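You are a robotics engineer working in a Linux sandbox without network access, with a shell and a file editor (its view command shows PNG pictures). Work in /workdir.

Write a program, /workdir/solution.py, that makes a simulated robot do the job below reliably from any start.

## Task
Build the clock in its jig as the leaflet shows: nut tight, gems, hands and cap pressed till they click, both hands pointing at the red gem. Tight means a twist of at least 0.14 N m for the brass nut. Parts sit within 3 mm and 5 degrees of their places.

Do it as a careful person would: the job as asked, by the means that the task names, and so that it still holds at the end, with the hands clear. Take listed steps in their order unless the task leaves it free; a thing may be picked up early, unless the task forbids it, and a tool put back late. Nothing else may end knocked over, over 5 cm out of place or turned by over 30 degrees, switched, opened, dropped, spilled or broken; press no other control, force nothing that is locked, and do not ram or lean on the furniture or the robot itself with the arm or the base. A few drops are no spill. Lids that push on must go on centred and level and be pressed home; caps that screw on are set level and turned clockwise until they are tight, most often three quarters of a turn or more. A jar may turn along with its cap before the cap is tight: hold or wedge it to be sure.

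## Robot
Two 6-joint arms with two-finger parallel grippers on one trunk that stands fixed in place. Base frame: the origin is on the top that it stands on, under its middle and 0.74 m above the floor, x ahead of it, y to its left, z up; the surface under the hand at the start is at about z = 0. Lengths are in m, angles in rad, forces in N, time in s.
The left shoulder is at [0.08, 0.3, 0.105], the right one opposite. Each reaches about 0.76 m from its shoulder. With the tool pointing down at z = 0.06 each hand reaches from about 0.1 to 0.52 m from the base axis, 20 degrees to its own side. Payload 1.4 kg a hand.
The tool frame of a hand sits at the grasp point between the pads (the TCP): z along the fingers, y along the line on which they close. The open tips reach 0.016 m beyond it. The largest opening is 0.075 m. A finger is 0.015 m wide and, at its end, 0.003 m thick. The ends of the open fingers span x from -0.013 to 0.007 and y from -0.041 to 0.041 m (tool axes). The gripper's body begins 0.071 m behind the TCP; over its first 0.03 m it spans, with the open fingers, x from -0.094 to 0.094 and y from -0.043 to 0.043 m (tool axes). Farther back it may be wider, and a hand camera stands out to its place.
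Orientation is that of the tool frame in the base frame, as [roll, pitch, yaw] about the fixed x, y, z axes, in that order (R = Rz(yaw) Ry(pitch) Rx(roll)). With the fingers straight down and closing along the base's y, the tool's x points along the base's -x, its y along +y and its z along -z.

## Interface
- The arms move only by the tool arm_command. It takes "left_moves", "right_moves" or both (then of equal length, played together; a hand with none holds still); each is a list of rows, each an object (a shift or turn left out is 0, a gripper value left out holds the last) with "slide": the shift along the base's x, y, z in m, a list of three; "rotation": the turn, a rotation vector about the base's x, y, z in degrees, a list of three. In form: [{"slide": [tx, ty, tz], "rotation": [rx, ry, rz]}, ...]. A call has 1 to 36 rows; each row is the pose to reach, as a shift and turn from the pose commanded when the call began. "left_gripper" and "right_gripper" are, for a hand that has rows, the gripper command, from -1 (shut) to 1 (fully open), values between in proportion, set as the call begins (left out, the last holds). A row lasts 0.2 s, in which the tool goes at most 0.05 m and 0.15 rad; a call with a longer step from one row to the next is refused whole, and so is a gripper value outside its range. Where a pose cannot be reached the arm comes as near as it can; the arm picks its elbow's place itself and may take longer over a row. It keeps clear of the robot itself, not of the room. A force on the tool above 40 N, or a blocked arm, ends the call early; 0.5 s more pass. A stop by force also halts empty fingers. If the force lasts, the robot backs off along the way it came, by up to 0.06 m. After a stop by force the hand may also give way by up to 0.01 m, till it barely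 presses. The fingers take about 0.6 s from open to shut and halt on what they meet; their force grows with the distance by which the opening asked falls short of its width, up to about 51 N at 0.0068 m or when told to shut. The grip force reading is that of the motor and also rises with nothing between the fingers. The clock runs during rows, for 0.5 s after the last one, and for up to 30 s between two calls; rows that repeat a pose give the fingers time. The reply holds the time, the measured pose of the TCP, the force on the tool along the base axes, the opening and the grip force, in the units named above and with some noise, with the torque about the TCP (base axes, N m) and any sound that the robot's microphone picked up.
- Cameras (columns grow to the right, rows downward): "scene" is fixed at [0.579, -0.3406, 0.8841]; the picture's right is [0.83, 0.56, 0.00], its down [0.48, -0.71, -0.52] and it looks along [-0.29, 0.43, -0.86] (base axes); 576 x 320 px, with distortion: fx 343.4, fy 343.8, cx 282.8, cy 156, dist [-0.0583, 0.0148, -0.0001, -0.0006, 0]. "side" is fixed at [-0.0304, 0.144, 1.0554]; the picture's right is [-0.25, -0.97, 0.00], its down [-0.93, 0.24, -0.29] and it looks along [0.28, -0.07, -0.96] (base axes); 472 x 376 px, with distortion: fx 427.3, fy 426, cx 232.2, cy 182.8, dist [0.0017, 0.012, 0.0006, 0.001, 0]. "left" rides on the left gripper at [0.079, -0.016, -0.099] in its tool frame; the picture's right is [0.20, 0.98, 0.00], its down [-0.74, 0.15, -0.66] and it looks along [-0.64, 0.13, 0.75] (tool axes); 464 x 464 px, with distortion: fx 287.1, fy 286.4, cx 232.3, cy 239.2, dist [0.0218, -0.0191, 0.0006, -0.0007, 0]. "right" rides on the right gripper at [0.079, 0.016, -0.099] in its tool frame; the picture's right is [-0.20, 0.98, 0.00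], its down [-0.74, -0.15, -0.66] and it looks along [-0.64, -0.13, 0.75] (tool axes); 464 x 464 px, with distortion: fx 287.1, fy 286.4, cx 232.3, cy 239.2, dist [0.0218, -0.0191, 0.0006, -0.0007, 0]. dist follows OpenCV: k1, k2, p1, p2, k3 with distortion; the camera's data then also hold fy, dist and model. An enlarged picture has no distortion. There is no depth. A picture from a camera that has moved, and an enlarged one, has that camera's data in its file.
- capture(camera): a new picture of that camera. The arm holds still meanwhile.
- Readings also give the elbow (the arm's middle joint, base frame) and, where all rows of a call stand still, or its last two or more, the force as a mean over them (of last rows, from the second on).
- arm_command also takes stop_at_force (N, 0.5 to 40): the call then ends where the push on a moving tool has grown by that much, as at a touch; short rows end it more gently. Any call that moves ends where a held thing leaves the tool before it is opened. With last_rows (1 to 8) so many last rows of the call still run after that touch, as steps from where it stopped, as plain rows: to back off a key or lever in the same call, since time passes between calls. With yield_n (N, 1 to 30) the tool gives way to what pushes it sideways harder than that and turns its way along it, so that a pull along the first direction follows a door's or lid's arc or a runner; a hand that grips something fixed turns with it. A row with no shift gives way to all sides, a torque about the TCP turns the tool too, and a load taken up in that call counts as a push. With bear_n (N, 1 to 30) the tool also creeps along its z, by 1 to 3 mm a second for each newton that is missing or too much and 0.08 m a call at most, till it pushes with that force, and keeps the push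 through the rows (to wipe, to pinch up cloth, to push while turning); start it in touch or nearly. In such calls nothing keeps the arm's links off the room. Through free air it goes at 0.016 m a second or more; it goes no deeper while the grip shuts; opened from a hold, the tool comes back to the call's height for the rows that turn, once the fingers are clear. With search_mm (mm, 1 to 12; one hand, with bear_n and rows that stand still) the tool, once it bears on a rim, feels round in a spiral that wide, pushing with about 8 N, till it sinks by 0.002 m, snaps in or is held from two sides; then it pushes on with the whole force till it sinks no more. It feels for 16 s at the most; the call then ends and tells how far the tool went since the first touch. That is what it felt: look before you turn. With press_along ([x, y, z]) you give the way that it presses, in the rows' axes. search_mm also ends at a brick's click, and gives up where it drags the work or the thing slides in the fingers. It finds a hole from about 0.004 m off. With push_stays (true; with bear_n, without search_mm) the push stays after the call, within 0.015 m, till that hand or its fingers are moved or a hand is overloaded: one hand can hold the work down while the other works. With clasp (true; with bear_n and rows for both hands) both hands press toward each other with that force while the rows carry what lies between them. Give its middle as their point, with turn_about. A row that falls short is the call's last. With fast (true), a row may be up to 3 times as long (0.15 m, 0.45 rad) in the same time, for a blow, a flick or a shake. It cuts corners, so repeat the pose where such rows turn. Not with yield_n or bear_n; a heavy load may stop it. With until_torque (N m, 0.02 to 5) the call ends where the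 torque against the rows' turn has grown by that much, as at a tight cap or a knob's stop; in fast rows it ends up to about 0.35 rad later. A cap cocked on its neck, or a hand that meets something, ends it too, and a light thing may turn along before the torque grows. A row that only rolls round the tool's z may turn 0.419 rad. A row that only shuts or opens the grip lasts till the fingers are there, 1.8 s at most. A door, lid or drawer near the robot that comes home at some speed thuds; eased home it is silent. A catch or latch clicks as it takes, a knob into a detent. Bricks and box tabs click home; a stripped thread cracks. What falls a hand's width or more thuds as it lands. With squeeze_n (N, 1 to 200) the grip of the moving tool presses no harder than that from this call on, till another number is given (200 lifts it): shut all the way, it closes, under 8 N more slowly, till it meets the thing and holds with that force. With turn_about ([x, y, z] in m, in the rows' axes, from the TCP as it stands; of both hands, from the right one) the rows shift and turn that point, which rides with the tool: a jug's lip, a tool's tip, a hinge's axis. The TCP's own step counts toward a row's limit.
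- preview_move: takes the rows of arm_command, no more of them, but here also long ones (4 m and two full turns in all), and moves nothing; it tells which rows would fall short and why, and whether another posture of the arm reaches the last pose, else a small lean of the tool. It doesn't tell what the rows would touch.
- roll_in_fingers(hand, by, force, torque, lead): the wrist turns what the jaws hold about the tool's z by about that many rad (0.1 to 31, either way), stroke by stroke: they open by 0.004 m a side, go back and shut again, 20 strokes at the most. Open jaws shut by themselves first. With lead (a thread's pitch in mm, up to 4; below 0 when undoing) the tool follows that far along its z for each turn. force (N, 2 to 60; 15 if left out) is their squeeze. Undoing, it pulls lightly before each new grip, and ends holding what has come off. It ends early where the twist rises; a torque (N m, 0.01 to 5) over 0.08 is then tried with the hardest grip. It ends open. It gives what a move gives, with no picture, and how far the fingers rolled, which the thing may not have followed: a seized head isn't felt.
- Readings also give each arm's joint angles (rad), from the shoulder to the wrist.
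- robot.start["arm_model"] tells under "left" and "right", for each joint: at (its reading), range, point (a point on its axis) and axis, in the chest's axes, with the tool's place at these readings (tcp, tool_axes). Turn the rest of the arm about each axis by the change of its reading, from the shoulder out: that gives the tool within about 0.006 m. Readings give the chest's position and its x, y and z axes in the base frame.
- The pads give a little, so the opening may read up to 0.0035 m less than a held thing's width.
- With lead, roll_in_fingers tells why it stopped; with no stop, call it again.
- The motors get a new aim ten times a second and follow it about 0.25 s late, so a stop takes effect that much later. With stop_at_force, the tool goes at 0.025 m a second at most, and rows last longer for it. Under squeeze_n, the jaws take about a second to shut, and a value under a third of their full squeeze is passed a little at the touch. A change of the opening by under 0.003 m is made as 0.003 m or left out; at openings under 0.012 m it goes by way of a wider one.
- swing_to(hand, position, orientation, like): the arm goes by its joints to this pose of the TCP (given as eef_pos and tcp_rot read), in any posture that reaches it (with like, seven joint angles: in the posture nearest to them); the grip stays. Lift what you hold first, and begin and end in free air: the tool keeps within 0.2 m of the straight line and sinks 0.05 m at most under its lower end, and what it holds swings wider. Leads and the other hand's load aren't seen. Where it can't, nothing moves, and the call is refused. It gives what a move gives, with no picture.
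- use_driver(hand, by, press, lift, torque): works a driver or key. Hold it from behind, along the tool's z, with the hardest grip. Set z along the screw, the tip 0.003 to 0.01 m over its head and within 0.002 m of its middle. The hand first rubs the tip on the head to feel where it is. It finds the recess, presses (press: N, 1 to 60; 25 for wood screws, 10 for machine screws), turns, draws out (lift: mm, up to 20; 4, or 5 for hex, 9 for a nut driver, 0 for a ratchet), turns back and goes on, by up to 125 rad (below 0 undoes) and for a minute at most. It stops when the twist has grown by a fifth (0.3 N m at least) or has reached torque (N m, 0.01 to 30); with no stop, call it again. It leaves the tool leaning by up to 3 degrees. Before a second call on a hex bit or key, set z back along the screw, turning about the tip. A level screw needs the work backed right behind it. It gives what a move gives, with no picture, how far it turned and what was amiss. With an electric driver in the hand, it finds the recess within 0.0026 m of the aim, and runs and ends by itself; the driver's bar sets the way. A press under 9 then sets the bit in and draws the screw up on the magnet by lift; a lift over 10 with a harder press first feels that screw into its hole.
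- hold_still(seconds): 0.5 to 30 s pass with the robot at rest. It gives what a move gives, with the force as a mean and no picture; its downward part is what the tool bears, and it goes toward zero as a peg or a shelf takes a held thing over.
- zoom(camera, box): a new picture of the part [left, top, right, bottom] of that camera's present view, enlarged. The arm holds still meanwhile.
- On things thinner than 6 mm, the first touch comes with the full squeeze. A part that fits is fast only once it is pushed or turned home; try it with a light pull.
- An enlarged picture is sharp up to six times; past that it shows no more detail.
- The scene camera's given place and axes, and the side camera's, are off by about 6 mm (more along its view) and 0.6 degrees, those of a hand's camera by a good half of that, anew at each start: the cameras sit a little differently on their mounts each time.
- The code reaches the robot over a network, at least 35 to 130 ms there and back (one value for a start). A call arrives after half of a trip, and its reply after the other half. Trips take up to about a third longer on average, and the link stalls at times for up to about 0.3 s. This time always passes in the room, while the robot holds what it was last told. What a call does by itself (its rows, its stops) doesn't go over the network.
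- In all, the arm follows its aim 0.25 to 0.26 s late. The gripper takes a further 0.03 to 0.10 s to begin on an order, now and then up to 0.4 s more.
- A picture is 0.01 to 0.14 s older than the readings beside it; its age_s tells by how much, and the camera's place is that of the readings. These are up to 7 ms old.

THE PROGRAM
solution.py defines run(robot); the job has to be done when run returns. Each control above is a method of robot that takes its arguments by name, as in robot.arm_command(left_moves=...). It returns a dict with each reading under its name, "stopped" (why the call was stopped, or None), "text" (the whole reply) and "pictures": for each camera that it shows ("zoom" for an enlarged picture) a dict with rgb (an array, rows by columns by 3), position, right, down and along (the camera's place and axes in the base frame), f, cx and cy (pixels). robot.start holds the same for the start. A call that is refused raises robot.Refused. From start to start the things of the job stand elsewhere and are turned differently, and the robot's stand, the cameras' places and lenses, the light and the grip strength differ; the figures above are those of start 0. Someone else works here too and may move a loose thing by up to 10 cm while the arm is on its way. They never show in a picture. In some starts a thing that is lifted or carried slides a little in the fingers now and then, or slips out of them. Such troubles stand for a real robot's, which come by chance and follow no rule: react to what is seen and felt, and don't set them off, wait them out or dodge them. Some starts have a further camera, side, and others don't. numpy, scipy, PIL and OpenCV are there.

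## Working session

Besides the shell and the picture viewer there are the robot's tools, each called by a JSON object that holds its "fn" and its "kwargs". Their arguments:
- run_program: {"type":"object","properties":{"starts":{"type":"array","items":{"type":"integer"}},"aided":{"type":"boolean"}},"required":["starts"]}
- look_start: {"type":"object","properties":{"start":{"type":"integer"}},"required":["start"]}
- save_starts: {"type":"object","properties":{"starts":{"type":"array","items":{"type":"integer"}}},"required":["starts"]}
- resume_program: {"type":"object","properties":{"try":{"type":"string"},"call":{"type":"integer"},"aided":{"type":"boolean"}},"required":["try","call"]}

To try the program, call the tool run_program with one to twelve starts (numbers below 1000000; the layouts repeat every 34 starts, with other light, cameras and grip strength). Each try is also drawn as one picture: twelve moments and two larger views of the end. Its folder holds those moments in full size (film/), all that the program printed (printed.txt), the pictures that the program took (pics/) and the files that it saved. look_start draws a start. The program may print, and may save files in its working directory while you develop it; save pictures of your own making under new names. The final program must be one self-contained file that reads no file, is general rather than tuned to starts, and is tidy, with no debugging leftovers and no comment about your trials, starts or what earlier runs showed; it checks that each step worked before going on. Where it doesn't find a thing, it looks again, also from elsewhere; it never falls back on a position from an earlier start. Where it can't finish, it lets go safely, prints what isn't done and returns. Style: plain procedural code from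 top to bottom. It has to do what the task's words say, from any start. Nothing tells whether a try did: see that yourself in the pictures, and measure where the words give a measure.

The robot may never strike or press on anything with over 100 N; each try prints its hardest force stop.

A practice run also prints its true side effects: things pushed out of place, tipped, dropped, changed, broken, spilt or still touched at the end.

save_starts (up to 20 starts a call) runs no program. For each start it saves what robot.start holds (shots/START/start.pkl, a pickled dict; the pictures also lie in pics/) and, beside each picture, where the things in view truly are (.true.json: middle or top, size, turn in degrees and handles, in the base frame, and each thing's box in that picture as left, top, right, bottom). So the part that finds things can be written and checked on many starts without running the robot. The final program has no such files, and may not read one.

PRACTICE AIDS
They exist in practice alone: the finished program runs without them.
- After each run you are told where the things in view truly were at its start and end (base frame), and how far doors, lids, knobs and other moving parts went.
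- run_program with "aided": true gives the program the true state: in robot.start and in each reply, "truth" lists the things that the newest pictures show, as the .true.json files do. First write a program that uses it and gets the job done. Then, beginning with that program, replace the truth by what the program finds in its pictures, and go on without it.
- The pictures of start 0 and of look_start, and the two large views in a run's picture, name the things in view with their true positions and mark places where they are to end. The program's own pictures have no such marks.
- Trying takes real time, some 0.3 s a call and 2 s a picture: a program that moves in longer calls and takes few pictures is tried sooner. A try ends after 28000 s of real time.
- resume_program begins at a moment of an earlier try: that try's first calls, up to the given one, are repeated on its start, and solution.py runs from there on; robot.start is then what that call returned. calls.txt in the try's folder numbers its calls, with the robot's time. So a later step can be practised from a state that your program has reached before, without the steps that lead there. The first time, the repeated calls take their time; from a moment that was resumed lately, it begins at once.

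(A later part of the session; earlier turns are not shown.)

{"fn": "run_program", "kwargs": {"starts": [214,215,216,217,218,219,220,221,222,223,224,225]}}

```text
start 214: the program ran to its end; ended at 1706 s after 921 calls; force stops 0; side effects: none; picture: runs/062_start214/film.png
truly, at the start (base frame, m): clock movement middle [0.166, 0.488, 0.027], turned 120.0 degrees; rubber washer middle [0.422, 0.165, 0.02], turned -90.0 degrees; clock dial middle [0.387, 0.599, 0.032], turned -101.0 degrees; steel washer middle [0.422, 0.115, 0.019], turned -90.0 degrees; brass nut middle [0.422, 0.065, 0.022], turned -90.0 degrees; hour hand middle [0.482, 0.152, 0.022], turned 180.0 degrees; minute hand middle [0.482, 0.042, 0.022], turned -180.0 degrees; centre cap middle [0.438, -0.054, 0.006], turned 88.0 degrees; green gem middle [0.204, 0.158, 0.008], turned -155.0 degrees; pink gem middle [0.372, 0.087, 0.008], turned -35.0 degrees; blue gem middle [0.252, 0.155, 0.017], turned -90.0 degrees; green gem middle [0.367, -0.018, 0.008], turned 81.0 degrees; pink gem middle [0.206, -0.002, 0.009], turned 62.0 degrees; blue gem middle [0.332, 0.115, 0.017], turned -90.0 degrees; green gem middle [0.096, 0.04, 0.009], turned 59.0 degrees; pink gem middle [0.189, 0.298, 0.009], turned 90.0 degrees
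truly, at the end (base frame, m): clock movement middle [0.331, 0.331, 0.047], turned -90.0 degrees; rubber washer middle [0.337, 0.331, 0.038], turned -54.0 degrees; clock dial middle [0.337, 0.33, 0.042], turned -89.0 degrees; steel washer middle [0.337, 0.331, 0.045], turned -56.0 degrees; brass nut middle [0.337, 0.331, 0.05], turned -71.0 degrees; hour hand middle [0.354, 0.331, 0.058], turned -89.0 degrees; minute hand middle [0.364, 0.331, 0.066], turned -89.0 degrees; centre cap middle [0.337, 0.331, 0.076], turned 98.0 degrees; green gem middle [0.403, 0.293, 0.049], turned 116.0 degrees; pink gem middle [0.402, 0.369, 0.049], turned 20.0 degrees; blue gem middle [0.336, 0.406, 0.049], turned -32.0 degrees; green gem middle [0.3, 0.264, 0.049], turned 162.0 degrees; pink gem middle [0.298, 0.396, 0.049], turned 153.0 degrees; blue gem middle [0.261, 0.329, 0.049], turned -43.0 degrees; green gem middle [0.271, 0.368, 0.049], turned 147.0 degrees; pink gem middle [0.376, 0.265, 0.049], turned 130.0 degrees
movement: the movement does not go down to its seat
green gem: the green gem does not find its way in
green gem: the green gem does not find its way in
The clock is built.

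start 215: the program ran to its end; ended at 2066 s after 1128 calls; force stops 0; side effects: none; picture: runs/062_start215/film.png
truly, at the start (base frame, m): clock movement middle [0.48, 0.16, 0.027], turned 157.0 degrees; rubber washer middle [0.422, -0.035, 0.02], turned -90.0 degrees; clock dial middle [0.38, 0.414, 0.032], turned -68.0 degrees; steel washer middle [0.422, -0.085, 0.019], turned -90.0 degrees; brass nut middle [0.422, -0.135, 0.022], turned -90.0 degrees; hour hand middle [0.482, -0.048, 0.022], turned 180.0 degrees; minute hand middle [0.482, -0.158, 0.022], turned -180.0 degrees; centre cap middle [0.385, -0.194, 0.006], turned 95.0 degrees; green gem middle [0.298, -0.086, 0.017], turned -87.0 degrees; pink gem middle [0.34, -0.124, 0.017], turned -87.0 degrees; blue gem middle [0.185, 0.165, 0.008], turned -47.0 degrees; green gem middle [0.302, -0.165, 0.017], turned -87.0 degrees; pink gem middle [0.262, -0.167, 0.017], turned -87.0 degrees; blue gem middle [0.338, -0.084, 0.017], turned -87.0 degrees; green gem middle [0.159, -0.103, 0.008], turned 174.0 degrees; pink gem middle [0.131, -0.052, 0.008], turned 95.0 degrees
truly, at the end (base frame, m): clock movement middle [0.331, 0.13, 0.047], turned -90.0 degrees; rubber washer middle [0.338, 0.13, 0.038], turned -86.0 degrees; clock dial middle [0.337, 0.131, 0.042], turned -91.0 degrees; steel washer middle [0.337, 0.13, 0.045], turned -82.0 degrees; brass nut middle [0.337, 0.13, 0.05], turned 120.0 degrees; hour hand middle [0.355, 0.13, 0.058], turned -90.0 degrees; minute hand middle [0.365, 0.13, 0.066], turned -90.0 degrees; centre cap middle [0.337, 0.13, 0.076], turned 155.0 degrees; green gem middle [0.376, 0.196, 0.049], turned -54.0 degrees; pink gem middle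 [0.375, 0.065, 0.049], turned -77.0 degrees; blue gem middle [0.338, 0.207, 0.049], turned 18.0 degrees; green gem middle [0.299, 0.065, 0.049], turned -60.0 degrees; pink gem middle [0.404, 0.168, 0.049], turned -33.0 degrees; blue gem middle [0.261, 0.132, 0.049], turned -54.0 degrees; green gem middle [0.272, 0.169, 0.049], turned -123.0 degrees; pink gem middle [0.3, 0.197, 0.049], turned 150.0 degrees
blue gem: the blue gem does not find its way in
blue gem: the blue gem does not find its way in
pink gem: the pink gem does not find its way in
The clock is built.

start 216: the program ran to its end; ended at 1932 s after 1013 calls; force stops 0; side effects: none; picture: runs/062_start216/film.png
truly, at the start (base frame, m): clock movement middle [0.128, 0.066, 0.027], turned 148.0 degrees; rubber washer middle [0.424, -0.036, 0.02], turned -89.0 degrees; clock dial middle [0.402, 0.365, 0.032], turned -108.0 degrees; steel washer middle [0.424, -0.086, 0.019], turned -89.0 degrees; brass nut middle [0.425, -0.136, 0.022], turned -89.0 degrees; hour hand middle [0.484, -0.047, 0.022], turned -179.0 degrees; minute hand middle [0.485, -0.157, 0.022], turned -179.0 degrees; centre cap middle [0.457, -0.197, 0.014], turned -23.0 degrees; green gem middle [0.292, -0.085, 0.017], turned -90.0 degrees; pink gem middle [0.371, 0.004, 0.008], turned 63.0 degrees; blue gem middle [0.199, 0.029, 0.008], turned -143.0 degrees; green gem middle [0.123, -0.14, 0.008], turned 180.0 degrees; pink gem middle [0.341, -0.262, 0.009], turned 71.0 degrees; blue gem middle [0.332, -0.085, 0.017], turned -90.0 degrees; green gem middle [0.252, -0.125, 0.017], turned -90.0 degrees; pink gem middle [0.301, 0.001, 0.009], turned 100.0 degrees
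truly, at the end (base frame, m): clock movement middle [0.331, 0.13, 0.047], turned -90.0 degrees; rubber washer middle [0.338, 0.13, 0.038], turned -79.0 degrees; clock dial middle [0.337, 0.131, 0.042], turned -90.0 degrees; steel washer middle [0.337, 0.13, 0.045], turned -90.0 degrees; brass nut middle [0.337, 0.13, 0.05], turned -127.0 degrees; hour hand middle [0.354, 0.13, 0.058], turned -90.0 degrees; minute hand middle [0.364, 0.13, 0.066], turned -90.0 degrees; centre cap middle [0.337, 0.13, 0.076], turned -19.0 degrees; green gem middle [0.375, 0.196, 0.049], turned 46.0 degrees; pink gem middle [0.299, 0.197, 0.049], turned -134.0 degrees; blue gem middle [0.337, 0.207, 0.049], turned -14.0 degrees; green gem middle [0.403, 0.092, 0.049], turned -21.0 degrees; pink gem middle [0.375, 0.065, 0.049], turned 119.0 degrees; blue gem middle [0.337, 0.055, 0.049], turned 33.0 degrees; green gem middle [0.299, 0.065, 0.049], turned -91.0 degrees; pink gem middle [0.271, 0.093, 0.049], turned 94.0 degrees
nut: stopped in row 2 (left hand): the held thing left the tool; the commanded pose is now the measured one
The clock is built.

start 217: the program ran to its end; ended at 5221 s after 1819 calls; force stops 1, the hardest at 40 N; side effects: none; picture: runs/062_start217/film.png
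truly, at the start (base frame, m): clock movement middle [0.129, 0.157, 0.027], turned 42.0 degrees; rubber washer middle [0.422, -0.035, 0.02], turned -90.0 degrees; clock dial middle [0.407, 0.36, 0.032], turned -83.0 degrees; steel washer middle [0.422, -0.085, 0.019], turned -90.0 degrees; brass nut middle [0.422, -0.135, 0.022], turned -90.0 degrees; hour hand middle [0.482, -0.048, 0.022], turned 180.0 degrees; minute hand middle [0.482, -0.158, 0.022], turned -180.0 degrees; centre cap middle [0.385, -0.203, 0.006], turned -34.0 degrees; green gem middle [0.208, 0.057, 0.008], turned -96.0 degrees; pink gem middle [0.332, -0.125, 0.017], turned -90.0 degrees; blue gem middle [0.107, 0.052, 0.008], turned 131.0 degrees; green gem middle [0.092, -0.032, 0.008], turned 22.0 degrees; pink gem middle [0.176, -0.132, 0.009], turned 154.0 degrees; blue gem middle [0.332, -0.085, 0.017], turned -90.0 degrees; green gem middle [0.252, -0.125, 0.017], turned -90.0 degrees; pink gem middle [0.167, 0.024, 0.009], turned 157.0 degrees
truly, at the end (base frame, m): clock movement middle [0.33, 0.131, 0.047], turned -91.0 degrees; rubber washer middle [0.337, 0.131, 0.038], turned -73.0 degrees; clock dial middle [0.336, 0.13, 0.042], turned -90.0 degrees; steel washer middle [0.336, 0.131, 0.045], turned -73.0 degrees; brass nut middle [0.336, 0.131, 0.05], turned -78.0 degrees; hour hand middle [0.485, -0.048, 0.022], turned 179.0 degrees; minute hand middle [0.484, -0.158, 0.022], turned 180.0 degrees; centre cap middle [0.385, -0.203, 0.006], turned -34.0 degrees; green gem middle [0.27, 0.168, 0.049], turned -14.0 degrees; pink gem middle [0.332, -0.124, 0.017], turned -90.0 degrees; blue gem middle [0.26, 0.13, 0.049], turned 149.0 degrees; green gem middle [0.374,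 0.196, 0.049], turned 87.0 degrees; pink gem middle [0.176, -0.132, 0.009], turned 154.0 degrees; blue gem middle [0.337, 0.054, 0.049], turned 178.0 degrees; green gem middle [0.299, 0.064, 0.049], turned -174.0 degrees; pink gem middle [0.167, 0.024, 0.009], turned 157.0 degrees
green gem: something is in the way of the right hand
green gem: stopped in row 2 (right hand): the force on the tool passed its limit at 40 N (the readings are from after the stop); the commanded pose is now the measured one
green gem: the green gem could not be gripped
looking round: stopped in row 23 (right hand): the held thing left the tool; the commanded pose is now the measured one
Stopped: no green gem was found.
Not done: green gem, pink gem, pink gem, pink gem, pink gem, hour hand, minute hand, cap

start 218: the program ran to its end; ended at 2241 s after 1265 calls; force stops 0; side effects: none; picture: runs/062_start218/film.png
truly, at the start (base frame, m): clock movement middle [0.135, 0.194, 0.027], turned -179.0 degrees; rubber washer middle [0.41, -0.051, 0.02], turned -88.0 degrees; clock dial middle [0.384, 0.398, 0.032], turned -121.0 degrees; steel washer middle [0.412, -0.101, 0.019], turned -88.0 degrees; brass nut middle [0.414, -0.151, 0.022], turned -88.0 degrees; hour hand middle [0.471, -0.062, 0.022], turned -178.0 degrees; minute hand middle [0.475, -0.171, 0.022], turned -178.0 degrees; centre cap middle [0.382, -0.187, 0.006], turned 75.0 degrees; green gem middle [0.292, -0.085, 0.017], turned -90.0 degrees; pink gem middle [0.332, -0.125, 0.017], turned -90.0 degrees; blue gem middle [0.098, 0.053, 0.008], turned 115.0 degrees; green gem middle [0.202, -0.137, 0.008], turned -21.0 degrees; pink gem middle [0.212, -0.187, 0.009], turned -162.0 degrees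; blue gem middle [0.38, -0.066, 0.009], turned 88.0 degrees; green gem middle [0.11, -0.017, 0.009], turned 35.0 degrees; pink gem middle [0.199, 0.007, 0.009], turned 94.0 degrees
truly, at the end (base frame, m): clock movement middle [0.331, 0.13, 0.047], turned -90.0 degrees; rubber washer middle [0.337, 0.13, 0.038], turned -87.0 degrees; clock dial middle [0.337, 0.129, 0.042], turned -89.0 degrees; steel washer middle [0.337, 0.13, 0.045], turned -51.0 degrees; brass nut middle [0.337, 0.13, 0.05], turned -69.0 degrees; hour hand middle [0.355, 0.131, 0.058], turned -89.0 degrees; minute hand middle [0.365, 0.131, 0.066], turned -89.0 degrees; centre cap middle [0.337, 0.13, 0.076], turned 124.0 degrees; green gem middle [0.271, 0.166, 0.049], turned 21.0 degrees; pink gem middle [0.272, 0.091, 0.049], turned 53.0 degrees; blue gem middle [0.261, 0.128, 0.049], turned 151.0 degrees; green gem middle [0.403, 0.092, 0.049], turned -20.0 degrees; pink gem middle [0.376, 0.064, 0.049], turned 58.0 degrees; blue gem middle [0.336, 0.205, 0.049], turned 118.0 degrees; green gem middle [0.3, 0.063, 0.049], turned 85.0 degrees; pink gem middle [0.402, 0.168, 0.049], turned 141.0 degrees
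pink gem: the pink gem does not find its way in
pink gem: the pink gem cannot reach its seat as it is held
The clock is built.

start 219: the program ran to its end; ended at 5652 s after 2434 calls; force stops 1, the hardest at 40 N; side effects: none; picture: runs/062_start219/film.png
truly, at the start (base frame, m): clock movement middle [0.234, 0.5, 0.027], turned -128.0 degrees; rubber washer middle [0.424, 0.136, 0.02], turned -86.0 degrees; clock dial middle [0.417, 0.601, 0.032], turned -101.0 degrees; steel washer middle [0.427, 0.086, 0.019], turned -86.0 degrees; brass nut middle [0.43, 0.036, 0.022], turned -86.0 degrees; hour hand middle [0.485, 0.127, 0.022], turned -176.0 degrees; minute hand middle [0.492, 0.018, 0.022], turned -176.0 degrees; centre cap middle [0.379, 0.027, 0.006], turned -99.0 degrees; green gem middle [0.292, 0.115, 0.017], turned -90.0 degrees; pink gem middle [0.332, 0.075, 0.017], turned -90.0 degrees; blue gem middle [0.163, 0.241, 0.008], turned 172.0 degrees; green gem middle [0.283, -0.068, 0.008], turned 108.0 degrees; pink gem middle [0.203, -0.064, 0.008], turned -86.0 degrees; blue gem middle [0.332, 0.115, 0.017], turned -90.0 degrees; green gem middle [0.164, 0.028, 0.009], turned 80.0 degrees; pink gem middle [0.143, 0.289, 0.009], turned -112.0 degrees
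truly, at the end (base frame, m): clock movement middle [0.331, 0.33, 0.047], turned -91.0 degrees; rubber washer middle [0.338, 0.33, 0.038], turned -62.0 degrees; clock dial middle [0.338, 0.33, 0.042], turned -91.0 degrees; steel washer middle [0.338, 0.33, 0.045], turned -54.0 degrees; brass nut middle [0.337, 0.33, 0.05], turned -60.0 degrees; hour hand middle [0.355, 0.329, 0.058], turned -91.0 degrees; minute hand middle [0.365, 0.329, 0.066], turned -91.0 degrees; centre cap middle [0.366, 0.133, 0.006], turned -174.0 degrees; green gem middle [0.272, 0.369, 0.049], turned -35.0 degrees; pink gem middle [0.375, 0.264, 0.049], turned -59.0 degrees; blue gem middle [0.262, 0.331, 0.049], turned -127.0 degrees; green gem middle [0.403, 0.291, 0.049], turned -11.0 degrees; pink gem middle [0.404, 0.367, 0.049], turned 36.0 degrees; blue gem middle [0.339, 0.406, 0.049], turned -37.0 degrees; green gem middle [0.299, 0.265, 0.049], turned 135.0 degrees; pink gem middle [0.3, 0.396, 0.049], turned -163.0 degrees
blue gem: the blue gem does not find its way in
green gem: the green gem does not find its way in
minute hand: the blade of the minute hand does not show between the fingers
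cap: stopped in row 9 (left hand): the held thing left the tool; the commanded pose is now the measured one
cap: the cap could not be gripped
cap: the cap could not be gripped
cap: the cap could not be gripped
cap: the cap could not be gripped
cap: the cap could not be gripped
cap: the cap could not be gripped
cap: the cap could not be gripped
Stopped: the cap could not be set in.
Not done: cap

start 220: the program ran to its end; ended at 1914 s after 987 calls; force stops 0; side effects: none; picture: runs/062_start220/film.png
truly, at the start (base frame, m): clock movement middle [0.178, 0.168, 0.027], turned 27.0 degrees; rubber washer middle [0.422, 0.015, 0.02], turned -90.0 degrees; clock dial middle [0.34, 0.478, 0.032], turned -116.0 degrees; steel washer middle [0.422, -0.035, 0.019], turned -90.0 degrees; brass nut middle [0.422, -0.085, 0.022], turned -90.0 degrees; hour hand middle [0.482, 0.002, 0.022], turned 180.0 degrees; minute hand middle [0.482, -0.108, 0.022], turned -180.0 degrees; centre cap middle [0.385, -0.213, 0.006], turned -88.0 degrees; green gem middle [0.292, -0.035, 0.017], turned -90.0 degrees; pink gem middle [0.332, -0.075, 0.017], turned -90.0 degrees; blue gem middle [0.227, 0.073, 0.008], turned 82.0 degrees; green gem middle [0.186, -0.149, 0.008], turned 107.0 degrees; pink gem middle [0.243, -0.2, 0.008], turned -24.0 degrees; blue gem middle [0.332, -0.035, 0.017], turned -90.0 degrees; green gem middle [0.087, -0.004, 0.009], turned 113.0 degrees; pink gem middle [0.239, 0.057, 0.008], turned 171.0 degrees
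truly, at the end (base frame, m): clock movement middle [0.332, 0.18, 0.047], turned -90.0 degrees; rubber washer middle [0.338, 0.18, 0.038], turned -91.0 degrees; clock dial middle [0.338, 0.179, 0.042], turned -89.0 degrees; steel washer middle [0.338, 0.18, 0.045], turned -77.0 degrees; brass nut middle [0.338, 0.18, 0.05], turned -74.0 degrees; hour hand middle [0.355, 0.18, 0.058], turned -89.0 degrees; minute hand middle [0.365, 0.18, 0.066], turned -89.0 degrees; centre cap middle [0.338, 0.18, 0.076], turned 61.0 degrees; green gem middle [0.301, 0.113, 0.049], turned -158.0 degrees; pink gem middle [0.403, 0.219, 0.049], turned -52.0 degrees; blue gem middle [0.336, 0.255, 0.049], turned -109.0 degrees; green gem middle [0.404, 0.143, 0.049], turned -99.0 degrees; pink gem middle [0.377, 0.114, 0.049], turned 29.0 degrees; blue gem middle [0.262, 0.178, 0.049], turned -163.0 degrees; green gem middle [0.271, 0.216, 0.049], turned 161.0 degrees; pink gem middle [0.299, 0.244, 0.049], turned 52.0 degrees
green gem: the green gem does not find its way in
green gem: the green gem does not find its way in
minute hand: the minute hand does not find its way in
The clock is built.

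start 221: the program ran to its end; ended at 1745 s after 1085 calls; force stops 0; side effects: none; picture: runs/062_start221/film.png
truly, at the start (base frame, m): clock movement middle [0.196, 0.402, 0.027], turned 128.0 degrees; rubber washer middle [0.422, 0.165, 0.02], turned -90.0 degrees; clock dial middle [0.344, 0.59, 0.032], turned -118.0 degrees; steel washer middle [0.422, 0.115, 0.019], turned -90.0 degrees; brass nut middle [0.422, 0.065, 0.022], turned -90.0 degrees; hour hand middle [0.482, 0.152, 0.022], turned 180.0 degrees; minute hand middle [0.482, 0.042, 0.022], turned -180.0 degrees; centre cap middle [0.37, 0.015, 0.006], turned 105.0 degrees; green gem middle [0.292, 0.115, 0.017], turned -90.0 degrees; pink gem middle [0.332, 0.075, 0.017], turned -90.0 degrees; blue gem middle [0.206, 0.24, 0.008], turned -57.0 degrees; green gem middle [0.186, 0.005, 0.008], turned 3.0 degrees; pink gem middle [0.121, 0.183, 0.008], turned 102.0 degrees; blue gem middle [0.332, 0.115, 0.017], turned -90.0 degrees; green gem middle [0.111, 0.091, 0.009], turned 77.0 degrees; pink gem middle [0.178, 0.121, 0.009], turned -36.0 degrees
truly, at the end (base frame, m): clock movement middle [0.331, 0.33, 0.047], turned -91.0 degrees; rubber washer middle [0.338, 0.33, 0.038], turned -64.0 degrees; clock dial middle [0.337, 0.33, 0.042], turned -90.0 degrees; steel washer middle [0.337, 0.33, 0.045], turned -112.0 degrees; brass nut middle [0.337, 0.33, 0.05], turned -158.0 degrees; hour hand middle [0.355, 0.33, 0.058], turned -90.0 degrees; minute hand middle [0.365, 0.33, 0.066], turned -90.0 degrees; centre cap middle [0.337, 0.33, 0.076], turned 100.0 degrees; green gem middle [0.376, 0.395, 0.049], turned -39.0 degrees; pink gem middle [0.3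, 0.396, 0.049], turned -14.0 degrees; blue gem middle [0.338, 0.406, 0.049], turned -23.0 degrees; green gem middle [0.272, 0.368, 0.049], turned 49.0 degrees; pink gem middle [0.403, 0.367, 0.049], turned 180.0 degrees; blue gem middle [0.261, 0.33, 0.049], turned -51.0 degrees; green gem middle [0.403, 0.291, 0.049], turned 144.0 degrees; pink gem middle [0.271, 0.292, 0.049], turned 20.0 degrees
green gem: the green gem does not find its way in
green gem: the green gem does not find its way in
green gem: the green gem does not find its way in
The clock is built.

start 222: the program ran to its end; ended at 1981 s after 1085 calls; force stops 0; side effects: none; picture: runs/062_start222/film.png
truly, at the start (base frame, m): clock movement middle [0.146, 0.101, 0.027], turned 38.0 degrees; rubber washer middle [0.391, -0.015, 0.02], turned -88.0 degrees; clock dial middle [0.343, 0.417, 0.032], turned -57.0 degrees; steel washer middle [0.393, -0.065, 0.019], turned -88.0 degrees; brass nut middle [0.396, -0.115, 0.022], turned -88.0 degrees; hour hand middle [0.452, -0.025, 0.022], turned -178.0 degrees; minute hand middle [0.457, -0.135, 0.022], turned -178.0 degrees; centre cap middle [0.398, -0.165, 0.024], turned -88.0 degrees; green gem middle [0.11, -0.002, 0.008], turned -48.0 degrees; pink gem middle [0.332, -0.125, 0.017], turned -90.0 degrees; blue gem middle [0.196, -0.012, 0.008], turned 53.0 degrees; green gem middle [0.126, -0.122, 0.008], turned -82.0 degrees; pink gem middle [0.161, -0.162, 0.009], turned 128.0 degrees; blue gem middle [0.332, -0.085, 0.017], turned -90.0 degrees; green gem middle [0.14, -0.055, 0.009], turned -171.0 degrees; pink gem middle [0.315, -0.009, 0.009], turned -67.0 degrees
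truly, at the end (base frame, m): clock movement middle [0.33, 0.131, 0.047], turned -90.0 degrees; clock dial middle [0.336, 0.131, 0.042], turned -91.0 degrees; steel washer middle [0.337, 0.131, 0.045], turned -55.0 degrees; brass nut middle [0.336, 0.131, 0.05], turned -62.0 degrees; hour hand middle [0.354, 0.131, 0.058], turned -91.0 degrees; minute hand middle [0.364, 0.131, 0.066], turned -90.0 degrees; centre cap middle [0.311, -0.1, 0.026], turned -178.0 degrees; green gem middle [0.401, 0.092, 0.049], turned -5.0 degrees; pink gem middle [0.373, 0.065, 0.049], turned -64.0 degrees; blue gem middle [0.26, 0.133, 0.049], turned 147.0 degrees; green gem middle [0.271, 0.171, 0.049], turned -22.0 degrees; pink gem middle [0.403, 0.168, 0.049], turned 83.0 degrees; blue gem middle [0.337, 0.207, 0.049], turned -147.0 degrees; green gem middle [0.297, 0.066, 0.049], turned -150.0 degrees; pink gem middle [0.299, 0.198, 0.049], turned -13.0 degrees; blue gem middle [0.335, 0.055, 0.049], turned 171.0 degrees
cap: something is in the way of the right hand
cap: something is in the way of the right hand
cap: something is in the way of the right hand
cap: something is in the way of the right hand
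cap: something is in the way of the right hand
cap: something is in the way of the right hand
cap: something is in the way of the right hand
cap: something is in the way of the right hand
Stopped: the cap could not be set in.
right hand: something is in the way of the right hand
right hand: something is in the way of the right hand
Not done: cap

start 223: the program ran to its end; ended at 1748 s after 955 calls; force stops 0; side effects: none; picture: runs/062_start223/film.png
truly, at the start (base frame, m): clock movement middle [0.146, 0.217, 0.027], turned 163.0 degrees; rubber washer middle [0.422, -0.135, 0.02], turned -90.0 degrees; clock dial middle [0.399, 0.236, 0.032], turned -94.0 degrees; steel washer middle [0.422, -0.185, 0.019], turned -90.0 degrees; brass nut middle [0.422, -0.235, 0.022], turned -90.0 degrees; hour hand middle [0.482, -0.148, 0.022], turned 180.0 degrees; minute hand middle [0.482, -0.258, 0.022], turned -180.0 degrees; centre cap middle [0.414, -0.351, 0.006], turned -165.0 degrees; green gem middle [0.38, -0.163, 0.008], turned 6.0 degrees; pink gem middle [0.362, -0.268, 0.008], turned -142.0 degrees; blue gem middle [0.174, -0.051, 0.008], turned -168.0 degrees; green gem middle [0.292, -0.265, 0.017], turned -90.0 degrees; pink gem middle [0.172, -0.125, 0.009], turned 20.0 degrees; blue gem middle [0.332, -0.185, 0.017], turned -90.0 degrees; green gem middle [0.252, -0.225, 0.017], turned -90.0 degrees; pink gem middle [0.306, -0.098, 0.009], turned 60.0 degrees
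truly, at the end (base frame, m): clock movement middle [0.332, 0.03, 0.047], turned -90.0 degrees; rubber washer middle [0.338, 0.03, 0.038], turned -68.0 degrees; clock dial middle [0.338, 0.03, 0.042], turned -89.0 degrees; steel washer middle [0.338, 0.029, 0.045], turned -68.0 degrees; brass nut middle [0.338, 0.03, 0.05], turned -88.0 degrees; hour hand middle [0.355, 0.03, 0.058], turned -89.0 degrees; minute hand middle [0.365, 0.03, 0.066], turned -90.0 degrees; centre cap middle [0.338, 0.03, 0.076], turned -108.0 degrees; green gem middle [0.375, 0.096, 0.049], turned 78.0 degrees; pink gem middle [0.403, 0.069, 0.049], turned -112.0 degrees; blue gem middle [0.337, 0.106, 0.049], turned -48.0 degrees; green gem middle [0.301, -0.037, 0.049], turned -49.0 degrees; pink gem middle [0.272, -0.009, 0.049], turned 10.0 degrees; blue gem middle [0.339, -0.046, 0.049], turned -32.0 degrees; green gem middle [0.272, 0.067, 0.049], turned -146.0 degrees; pink gem middle [0.299, 0.095, 0.049], turned 82.0 degrees
The clock is built.

start 224: the program ran to its end; ended at 2003 s after 1043 calls; force stops 0; side effects: none; picture: runs/062_start224/film.png
truly, at the start (base frame, m): clock movement middle [0.237, 0.345, 0.027], turned -39.0 degrees; rubber washer middle [0.432, -0.036, 0.02], turned -91.0 degrees; clock dial middle [0.419, 0.325, 0.032], turned -86.0 degrees; steel washer middle [0.431, -0.086, 0.019], turned -91.0 degrees; brass nut middle [0.43, -0.136, 0.022], turned -91.0 degrees; hour hand middle [0.492, -0.05, 0.022], turned 179.0 degrees; minute hand middle [0.49, -0.16, 0.022], turned 179.0 degrees; centre cap middle [0.417, -0.263, 0.006], turned -9.0 degrees; green gem middle [0.204, -0.073, 0.017], turned -86.0 degrees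; pink gem middle [0.247, -0.11, 0.017], turned -86.0 degrees; blue gem middle [0.162, -0.035, 0.017], turned -86.0 degrees; green gem middle [0.21, -0.153, 0.017], turned -86.0 degrees; pink gem middle [0.17, -0.155, 0.017], turned -86.0 degrees; blue gem middle [0.244, -0.07, 0.017], turned -86.0 degrees; green gem middle [0.167, -0.115, 0.017], turned -86.0 degrees; pink gem middle [0.343, -0.037, 0.008], turned -172.0 degrees
truly, at the end (base frame, m): clock movement middle [0.332, 0.13, 0.047], turned -90.0 degrees; rubber washer middle [0.338, 0.129, 0.038], turned -83.0 degrees; clock dial middle [0.338, 0.129, 0.042], turned -89.0 degrees; steel washer middle [0.338, 0.13, 0.045], turned -70.0 degrees; brass nut middle [0.338, 0.13, 0.05], turned 63.0 degrees; hour hand middle [0.355, 0.13, 0.058], turned -89.0 degrees; minute hand middle [0.365, 0.13, 0.066], turned -88.0 degrees; centre cap middle [0.338, 0.13, 0.076], turned 85.0 degrees; green gem middle [0.301, 0.063, 0.049], turned -126.0 degrees; pink gem middle [0.377, 0.064, 0.049], turned -57.0 degrees; blue gem middle [0.262, 0.128, 0.049], turned -56.0 degrees; green gem middle [0.404, 0.092, 0.049], turned -40.0 degrees; pink gem middle [0.403, 0.168, 0.049], turned 149.0 degrees; blue gem middle [0.337, 0.205, 0.049], turned 38.0 degrees; green gem middle [0.375, 0.195, 0.049], turned -125.0 degrees; pink gem middle [0.299, 0.194, 0.049], turned 176.0 degrees
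green gem: the green gem does not find its way in
The clock is built.

start 225: the program ran to its end; ended at 1773 s after 975 calls; force stops 1, the hardest at 40 N; side effects: none; picture: runs/062_start225/film.png
truly, at the start (base frame, m): clock movement middle [0.22, 0.398, 0.027], turned 99.0 degrees; rubber washer middle [0.422, 0.065, 0.02], turned -90.0 degrees; clock dial middle [0.387, 0.493, 0.032], turned -77.0 degrees; steel washer middle [0.422, 0.015, 0.019], turned -90.0 degrees; brass nut middle [0.422, -0.035, 0.022], turned -90.0 degrees; hour hand middle [0.482, 0.052, 0.022], turned 180.0 degrees; minute hand middle [0.482, -0.058, 0.022], turned -180.0 degrees; centre cap middle [0.362, -0.105, 0.006], turned -61.0 degrees; green gem middle [0.292, 0.015, 0.017], turned -90.0 degrees; pink gem middle [0.332, -0.025, 0.017], turned -90.0 degrees; blue gem middle [0.149, 0.094, 0.008], turned 130.0 degrees; green gem middle [0.292, -0.065, 0.017], turned -90.0 degrees; pink gem middle [0.19, -0.127, 0.008], turned 115.0 degrees; blue gem middle [0.332, 0.015, 0.017], turned -90.0 degrees; green gem middle [0.184, 0.08, 0.008], turned 108.0 degrees; pink gem middle [0.292, 0.055, 0.017], turned -90.0 degrees
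truly, at the end (base frame, m): clock movement middle [0.33, 0.231, 0.047], turned -90.0 degrees; rubber washer middle [0.337, 0.231, 0.038], turned -7.0 degrees; clock dial middle [0.336, 0.231, 0.042], turned -91.0 degrees; steel washer middle [0.336, 0.231, 0.045], turned -169.0 degrees; brass nut middle [0.336, 0.231, 0.05], turned -64.0 degrees; hour hand middle [0.354, 0.231, 0.058], turned -91.0 degrees; minute hand middle [0.364, 0.23, 0.066], turned -91.0 degrees; centre cap middle [0.336, 0.231, 0.076], turned -24.0 degrees; green gem middle [0.271, 0.27, 0.049], turned -36.0 degrees; pink gem middle [0.299, 0.298, 0.049], turned 30.0 degrees; blue gem middle [0.26, 0.233, 0.049], turned 179.0 degrees; green gem middle [0.297, 0.166, 0.049], turned 15.0 degrees; pink gem middle [0.27, 0.194, 0.049], turned 158.0 degrees; blue gem middle [0.337, 0.307, 0.049], turned -50.0 degrees; green gem middle [0.401, 0.192, 0.049], turned -159.0 degrees; pink gem middle [0.403, 0.268, 0.049], turned -58.0 degrees
blue gem: the blue gem does not find its way in
blue gem: the blue gem is not home
green gem: the green gem does not find its way in
The clock is built.
```

```bash
cd /workdir; ls; cmp solution.py final_062.py && echo same; wc -l src/* solution.py
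```

```text
__pycache__
a1.py
a2.py
a3.py
a4.py
a5.py
a6.py
a7.py
a8.py
b1.py
b2.py
b3.py
b4.py
b5.py
b6.py
b7.py
b8.py
b9.py
blob.py
c1.py
c2.py
c3.py
c4.py
c5.py
c6.py
c7.py
c8.py
cam0.py
cl
cov.py
cov2.py
cov3.py
d.pkl
d1.py
d2.py
dev.py
e.py
e1.py
e2.py
e3.py
e4.py
e5.py
e6.py
e7.py
e8.py
e9.py
ed.py
exp.py
exp1.py
exp2.py
f1.py
f2.py
f3.py
f4.py
f5.py
f6.py
f7.py
final.py
final_049.py
final_058.py
final_060.py
final_061.py
final_062.py
g1.py
g2.py
g3.py
g4.py
g5.py
g6.py
guard.py
h1.py
h2.py
i1.py
i10.py
i2.py
i3.py
i4.py
i5.py
i6.py
i7.py
i8.py
i9.py
ids.pkl
j1.py
j2.py
k1.py
k2.py
k3.py
k4.py
k5.py
k6.py
k7.py
k8.py
leaf.pkl
lf.sh
lg.sh
lib0.py
lint.py
log.txt
m1.py
m2.py
meas.py
meas2.py
meta.pkl
mk.sh
mont.py
none.py
p1.py
p2.py
p3.py
p4.py
p5.py
p6.py
pc.py
pics
plot.py
pm.py
q1.py
q2.pkl
q2.py
q3.py
q4.npy
q4.py
q5.py
q6.py
q7.py
q8.py
r1.pkl
r1.py
r2.py
r3.py
raw.py
replay.py
replay2.py
res.py
res1.pkl
res2.pkl
res3.pkl
res4.pkl
runs
s1.py
s2.py
s3.py
s4.py
s5.pkl
s5.py
s6.py
s7.py
s8.py
sc.npy
sc.py
sc2.npy
sc2.py
shapefit.py
shots
solution.py
src
src_031
src_033
src_034
src_035
src_040
src_042
src_045
src_046
src_049
src_056
src_057
src_058
src_060
src_061
src_062
src_old
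src_pre038
start0
stats.pkl
strip.py
t1.py
t2.py
t3.py
t4.py
t5.py
t6.py
t7.py
tab.py
tab2.py
u1.py
u2.py
u3.py
u4.py
u5.py
u6.py
u7.py
v
vis.py
w1.py
w2.py
w3.py
w4.py
w5.py
w6.py
w7.py
x1.py
x10.py
x2.py
x3.py
x4.py
x5.py
x6.py
x7.py
x8.py
x9.py
y1.py
y2.py
y3.py
y4.py
y5.py
z1.py
z10.py
z11.py
z12.py
z13.py
z14.py
z15.py
z16.py
z17.py
z18.py
z19.py
z2.py
z20.py
z21.py
z22.py
z23.py
z24.py
z25.py
z26.py
z27.py
z3.py
z30.py
z31.py
z32.py
z33.py
z34.py
z35.py
z36.py
z37.py
z38.py
z39.py
z4.py
z5.py
z6.py
z7.py
z8.py
z9.py
same
   100 src/10_geometry.py
    40 src/15_shapes.py
    47 src/16_parts.py
   137 src/20_arm.py
   301 src/30_vision.py
    72 src/35_table.py
   160 src/37_moving.py
   137 src/40_survey.py
   236 src/45_small.py
   112 src/50_search.py
   202 src/60_plan.py
   281 src/70_handle.py
   388 src/72_install.py
   176 src/75_dial.py
    98 src/80_nut.py
    74 src/90_job.py
  2507 solution.py
  5068 total
```

```bash
cd /workdir; cat src/37_moving.py src/20_arm.py; ls runs | tail -14
```

```text
# ---------------------------------------------------------------- moving clear of things

SHOULDER = np.eye(6)[1]
LIFTS = (0, 0.06, 0.12, 0.2, 0.3, 0.45)
lenses = {}


def corners_of(kind):
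    return np.concatenate([piece.points for piece in SHAPES[kind]])


def gripper_points(gap):
    """Points on the finger ends and on the rest of the gripper, in the tool frame."""
    half = gap / 2 / MM
    ends = [(x, side * (half + y), z) for z, heel, thick in ((16, -6, 3), (9, -11.6, 4.2), (2, -17.3, 5.4), (-11.3, -28, 7.7))
            for x in np.linspace(heel, 6.5, 4) for y in (0, thick) for side in (1, -1)]
    rest = [(x, side * (half + y), z) for x, y, z in ((-53, 13, -35), (-23, 15, -35), (7, 17, -35), (7, 27, -58), (-23, 20, -58), (-53, 13, -58), (-94, 4, -62))
            for side in (1, -1)]
    rest += [(-96, y, -55) for y in (-43, -25, 0, 25, 43)]
    rest += [(x, side * y, z) for x, y in ((-94, 25), (-70, 43), (-44, 43), (-18, 43), (8, 43), (45, 20)) for side in (1, 0, -1) for z in (-71, -86, -101)]
    rest += [(x, y, z) for x in (78, 95, 112) for y in (-33, 0, 33) for z in (-98, -115, -132)]
    rest += [(x, y, z) for x in (-82, -63, -44, -25, -6) for y in (-40, 0, 40) for z in (-120, -140, -160, -180, -200)]
    return np.array(ends) * MM, np.array(rest) * MM


def clearance(heights, points):
    return np.min(points[..., 2] - height_at(heights, points))


def room_around(among, margin=10 * MM):
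    return Record(fine=height_map(among, 1.5 * MM), wide=height_map(among, margin))


def fits(room, T, gap):
    ends, rest = gripper_points(gap)
    return clearance(room.fine, placed(T, ends)) > 0.3 * MM and clearance(room.wide, placed(T, rest)) > 4 * MM


def joint_way(hand, corners, step):
    way = []
    for a, b in zip(corners, corners[1:]):
        count = int(np.ceil(np.abs(b - a).max() / step))
        way += [pose_at(hand, a + (b - a) * (i + 1) / count) for i in range(count)]
        way += way[-1:]
    return way


def from_foot(T):
    """The way to the fingers from the middle of the zone that the robot keeps free round its nearer foot."""
    return placed(T, [0, 0, -0.02]) - [0, np.sign(T[1, 3]) * 0.3, 0]


def clear_of_foot(T):
    """Two poses that lead from T away from the robot's foot if it is close to that: straight up, then outward."""
    short = max(0.195 - np.linalg.norm(from_foot(T)), 0)
    return shifted(T, short * UP), shifted(T, short * (UP + unit(from_foot(T) * [1, 1, 0])))


def sag(held):
    """How far what is held may slide down in the fingers on its way."""
    return 0.02 if held and held.thing.kind == "movement" else 0.0


def swings(first, last):
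    """Yields the corners of ever higher swings between two postures: straight ones, then those that keep to one end's height."""
    ends = [(first - up * SHOULDER, last - down * SHOULDER) for up, down in sorted(((a, b) for a in LIFTS for b in LIFTS), key=sum)]
    yield from ends
    for a, b in ends:
        yield a, np.r_[b[0], a[1:4], b[4:]], b
        yield a, np.r_[a[0], b[1:4], a[4:]], b


def way_to(hand, T, held, step):
    """Poses that lead to T by the joints, lifted at the shoulder as far as it takes to pass over everything.

    Where no way is quite clear, the robot's own body counts least, since the robot keeps clear of that by itself.
    """
    leaving, arriving = clear_of_foot(tool(hand)), clear_of_foot(T)
    first, last = joints_for(hand, leaving[1])[0], joints_for(hand, arriving[1])[0]
    points = np.concatenate(gripper_points(opening[hand]) + ((placed(held.inside, corners_of(held.thing.kind)),) if held else ()))
    maps = [height_map(all_but(held and held.thing), 15 * MM, own) for own in ([], ROBOT_FEET)]
    best = (np.inf, None)
    for corners in swings(first, last):
        swept = np.array([placed(at, points) for at in [pose_at(hand, corners[0])] + joint_way(hand, corners, 0.04)])
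        lacking = np.dot([1, 0.2], [max(15 * MM + sag(held) - clearance(heights, swept), 0) for heights in maps])
        best = min(best, (lacking, [first, *corners, last]), key=lambda entry: entry[0])
        if not lacking:
            break
    return [*leaving, *joint_way(hand, best[1], step), arriving[0], T]


def travel(hand, T, held=None):
    trim[hand] = 0.0
    follow(hand, way_to(hand, T, held, 0.09), rest=1)
    if np.linalg.norm((tool(hand) - T)[:3, 3]) > 0.035:
        raise Trouble(f"the {hand} hand does not get to its aim")


def settle(hand, T, aside, height):
    """Takes up what the soft joints leave undone. Every move scatters a little, so it asks less with each try."""
    for moves in range(10):
        miss = difference(T, tool(hand))
        if np.linalg.norm(miss / [3 * DEG, 3 * DEG, 3 * DEG, aside, aside, height]) < 1.1 ** moves:
            return True
        if moves > 2 and np.linalg.norm(miss[3:]) > 12 * MM:
            raise Trouble(f"the {hand} hand does not get to its aim")
        follow(hand, [T], 0.01)
        if np.linalg.norm(reading[hand + "_contact_force"]) > 20:
            raise Trouble(f"something is in the way of the {hand} hand")
    return False


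def rise(hand, height):
    """Goes straight up, as far as the arm can."""
    while height > 0 and joints_for(hand, shifted(tool(hand), height * UP))[1] < -0.1:
        height -= 5 * MM
    follow(hand, [shifted(tool(hand), height * UP)], 0.012)


def park(hand):
    q = np.array([90 * DEG if hand == "left" else -90 * DEG, 0.15, 1.45, 1.35, 0, 0])
    if np.abs(joints_for(hand, tool(hand))[0] - q).max() > 0.2:
        travel(hand, pose_at(hand, q))


def bearing_of(hand, point):
    return np.arctan2(*(point - ARM_BASE[hand])[1::-1])


def viewpoint(hand, point, room, distance=0.22, aside=0.0):
    """A tool pose from which the hand's camera sees the point clear of the fingers, or None."""
    poses = []
    for lean in np.arange(-10, 61, 10) * DEG:
        for heading in np.arange(-100, 101, 20) * DEG:
            for away in np.array([1, 0.85, 1.2, 1.4]) * distance:
                R = hand_turn(bearing_of(hand, point) + heading, lean)
                T = pose(R, point - R @ placed(mount(hand), away * unit(np.array([0, -0.4, 1]))))
                screened = hidden(room.fine, (T @ mount(hand))[:3, 3], point[None] + 0.015 * UP)[0]
                poses.append((abs(heading - aside) + 1.5 * abs(lean) + 2 * abs(away / distance - 1) + 2 * screened, T))
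    for _, T in sorted(poses, key=lambda entry: entry[0]):
        if joints_for(hand, T)[1] > 0.06 and np.linalg.norm(from_foot(T)) > 0.2 and fits(room, shifted(T, -0.02 * UP), FULL_GAP):
            return T
    return None


def take(hand, box=None):
    picture = call("capture", camera=hand)["pictures"][hand] if box is None else call("zoom", camera=hand, box=box)["pictures"]["zoom"]
    return view_of(hand, picture)


def close_up(hand, point, radius):
    """An enlarged picture of what lies within radius of the point."""
    lens, size = lenses[hand], lenses[hand].size
    lens.T = tool(hand) @ mount(hand)
    lens.eye = lens.T[:3, 3]
    half = int(np.clip(radius / pixel_size(lens, point), size.min() / 12, size.min() / 2))
    middle = np.clip(project(lens, point), half, size - half).astype(int)
    return take(hand, [int(edge) for edge in (*(middle - half), *(middle + half))])


# ---------------------------------------------------------------- the arms

ARM_BASE = {"left": np.array([0.06, 0.3, 0.0]), "right": np.array([0.06, -0.3, 0.0])}
SHOULDER_OUT, SHOULDER_UP = 0.02, 0.105
LINKS, FOREARM_RISE = np.array([0.2640, 0.2522, 0.0740]), 1.8110
WRIST_IN_TOOL = np.array([-0.044, 0.0, -0.1663])
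FINGERS_DOWN = np.diag([-1.0, 1.0, -1.0])
JOINT_LOW = np.array([-2.5, -1.536, 0.035, -1.536, -1.536, -2.059])
JOINT_HIGH = np.array([2.5, 2.059, 3.054, 1.536, 1.536, 2.059])
FULL_GAP = 0.075

robot = None
reading = {}
read_pose = {}
arm_error = {hand: np.zeros(12) for hand in HANDS}  # of the six joints, then the turn and shift of the arm's foot
trim = {hand: 0.0 for hand in HANDS}  # how much higher the tool is than that says, where it stands now
opening = {hand: FULL_GAP for hand in HANDS}
sounds = []


def partner(hand):
    return HANDS[1 - HANDS.index(hand)]


def forward(q):
    """The tool's pose from the arm's foot. q: bearing, shoulder, elbow, wrist pitch, swing, roll."""
    rises = np.array([np.pi / 2 - q[1], FOREARM_RISE - q[1] - q[2], np.pi / 2 - q[1] - q[2] - q[3]])
    out, up = SHOULDER_OUT + LINKS @ np.cos(rises), SHOULDER_UP + LINKS @ np.sin(rises)
    R = turn(UP * q[0]) @ turn([0, q[1] + q[2] + q[3] - np.pi, 0]) @ turn([q[4], 0, 0]) @ turn(UP * q[5]) @ FINGERS_DOWN
    return pose(R, [out * np.cos(q[0]), out * np.sin(q[0]), up] - R @ WRIST_IN_TOOL)


def backward(T):
    """The joint angles for a pose from the arm's foot, and the room left before the elbow is nearly straight."""
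    upper, fore, link = LINKS
    wrist = placed(T, WRIST_IN_TOOL)
    bearing = np.arctan2(wrist[1], wrist[0])
    R = turn(-UP * bearing) @ T[:3, :3] @ FINGERS_DOWN
    pitch, swing, roll = np.arctan2(R[0, 2], R[2, 2]), -np.arcsin(np.clip(R[1, 2], -1, 1)), np.arctan2(R[1, 0], R[1, 1])
    out = np.hypot(wrist[0], wrist[1]) - SHOULDER_OUT + link * np.sin(pitch)
    up = wrist[2] - SHOULDER_UP + link * np.cos(pitch)
    span = np.hypot(out, up)
    at_shoulder = np.arccos(np.clip((upper ** 2 + span ** 2 - fore ** 2) / (2 * upper * span), -1, 1))
    at_wrist = np.arccos(np.clip((fore ** 2 + span ** 2 - upper ** 2) / (2 * fore * span), -1, 1))
    shoulder = np.pi / 2 - np.arctan2(up, out) - at_shoulder
    elbow = FOREARM_RISE - np.pi / 2 + at_shoulder + at_wrist
    stretch = at_shoulder + at_wrist - 0.3 - 10 * max(span - upper - fore, 0)
    return np.array([bearing, shoulder, elbow, pitch + np.pi - shoulder - elbow, swing, roll]), stretch


def foot_of(hand, error):
    return nudged(pose(None, ARM_BASE[hand]), error[6:])


def pose_at(hand, q):
    """Where the tool truly is when the motors stand at q."""
    return shifted(foot_of(hand, arm_error[hand]) @ forward(q + arm_error[hand][:6]), trim[hand] * UP)


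def joints_for(hand, T):
    """The motor angles that put the tool at T, and the room left to their limits (below 0: out of reach)."""
    q, stretch = backward(inverse(foot_of(hand, arm_error[hand])) @ shifted(T, -trim[hand] * UP))
    q -= arm_error[hand][:6]
    return q, min(np.min(q - JOINT_LOW), np.min(JOINT_HIGH - q), stretch)


def motor_angles(hand, read):
    return backward(shifted(read, -ARM_BASE[hand]))[0]


def as_read(hand, T):
    return shifted(forward(joints_for(hand, T)[0]), ARM_BASE[hand])


def take_readings(reply):
    reading.update({key: value for key, value in reply.items() if key.startswith(HANDS)})
    for hand in HANDS:
        if hand + "_eef_pos" in reply:
            read_pose[hand] = pose(Rotation.from_euler("xyz", reply[hand + "_tcp_rot"]).as_matrix(), reply[hand + "_eef_pos"])


def tool(hand):
    return pose_at(hand, motor_angles(hand, read_pose[hand]))


def hand_turn(heading, lean=0.0, side=0.0):
    """Fingers down with the camera looking along heading, then leaned ahead and aside."""
    return turn(UP * heading) @ turn([side, 0, 0]) @ turn([0, -lean, 0]) @ FINGERS_DOWN


def call(control, **arguments):
    try:
        reply = getattr(robot, control)(**arguments)
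    except robot.Refused as refusal:
        raise Trouble(f"{control} was refused: {refusal}")
    take_readings(reply)
    sounds.append(str(reply.get("heard")))
    return reply


def as_rows(steps):
    return [{"rotation": (np.asarray(s[:3]) / DEG).tolist(), "slide": np.asarray(s[3:], float).tolist()} for s in steps]


def command(hand, steps, gap=None, **options):
    """One arm_command. Each step is a turn and a shift from the present pose."""
    if gap is not None:
        opening[hand] = gap
        options[hand + "_gripper"] = float(np.clip(2 * gap / FULL_GAP - 1, -1, 1))
    reply = call("arm_command", **{hand + "_moves": as_rows(steps)}, **options)
    if reply["stopped"] and not options.keys() & {"bear_n", "until_torque", "stop_at_force"}:
        raise Trouble(reply["stopped"])
    return reply


def between(A, B, stride, twist):
    """Poses on the straight way from A to B, A left out."""
    d = difference(B, A)
    count = int(np.ceil(max(np.linalg.norm(d[3:]) / stride, np.linalg.norm(d[:3]) / twist, 1)))
    return [nudged(A, d * (i + 1) / count) for i in range(count)]


def follow(hand, poses, stride=0.04, rest=2, **options):
    """Takes the tool through these true poses."""
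    way = [read_pose[hand]]
    for T in poses:
        way += between(way[-1], as_read(hand, T), stride, 0.38 if options.get("fast") else 0.13)
    way += way[-1:] * rest
    for first in range(0, len(way) - 1, 36):
        reply = command(hand, [difference(T, way[first]) for T in way[first + 1:first + 37]], **options)
        if reply["stopped"]:
            break
    return reply


061_start212
061_start213
062_start214
062_start215
062_start216
062_start217
062_start218
062_start219
062_start220
062_start221
062_start222
062_start223
062_start224
062_start225
```

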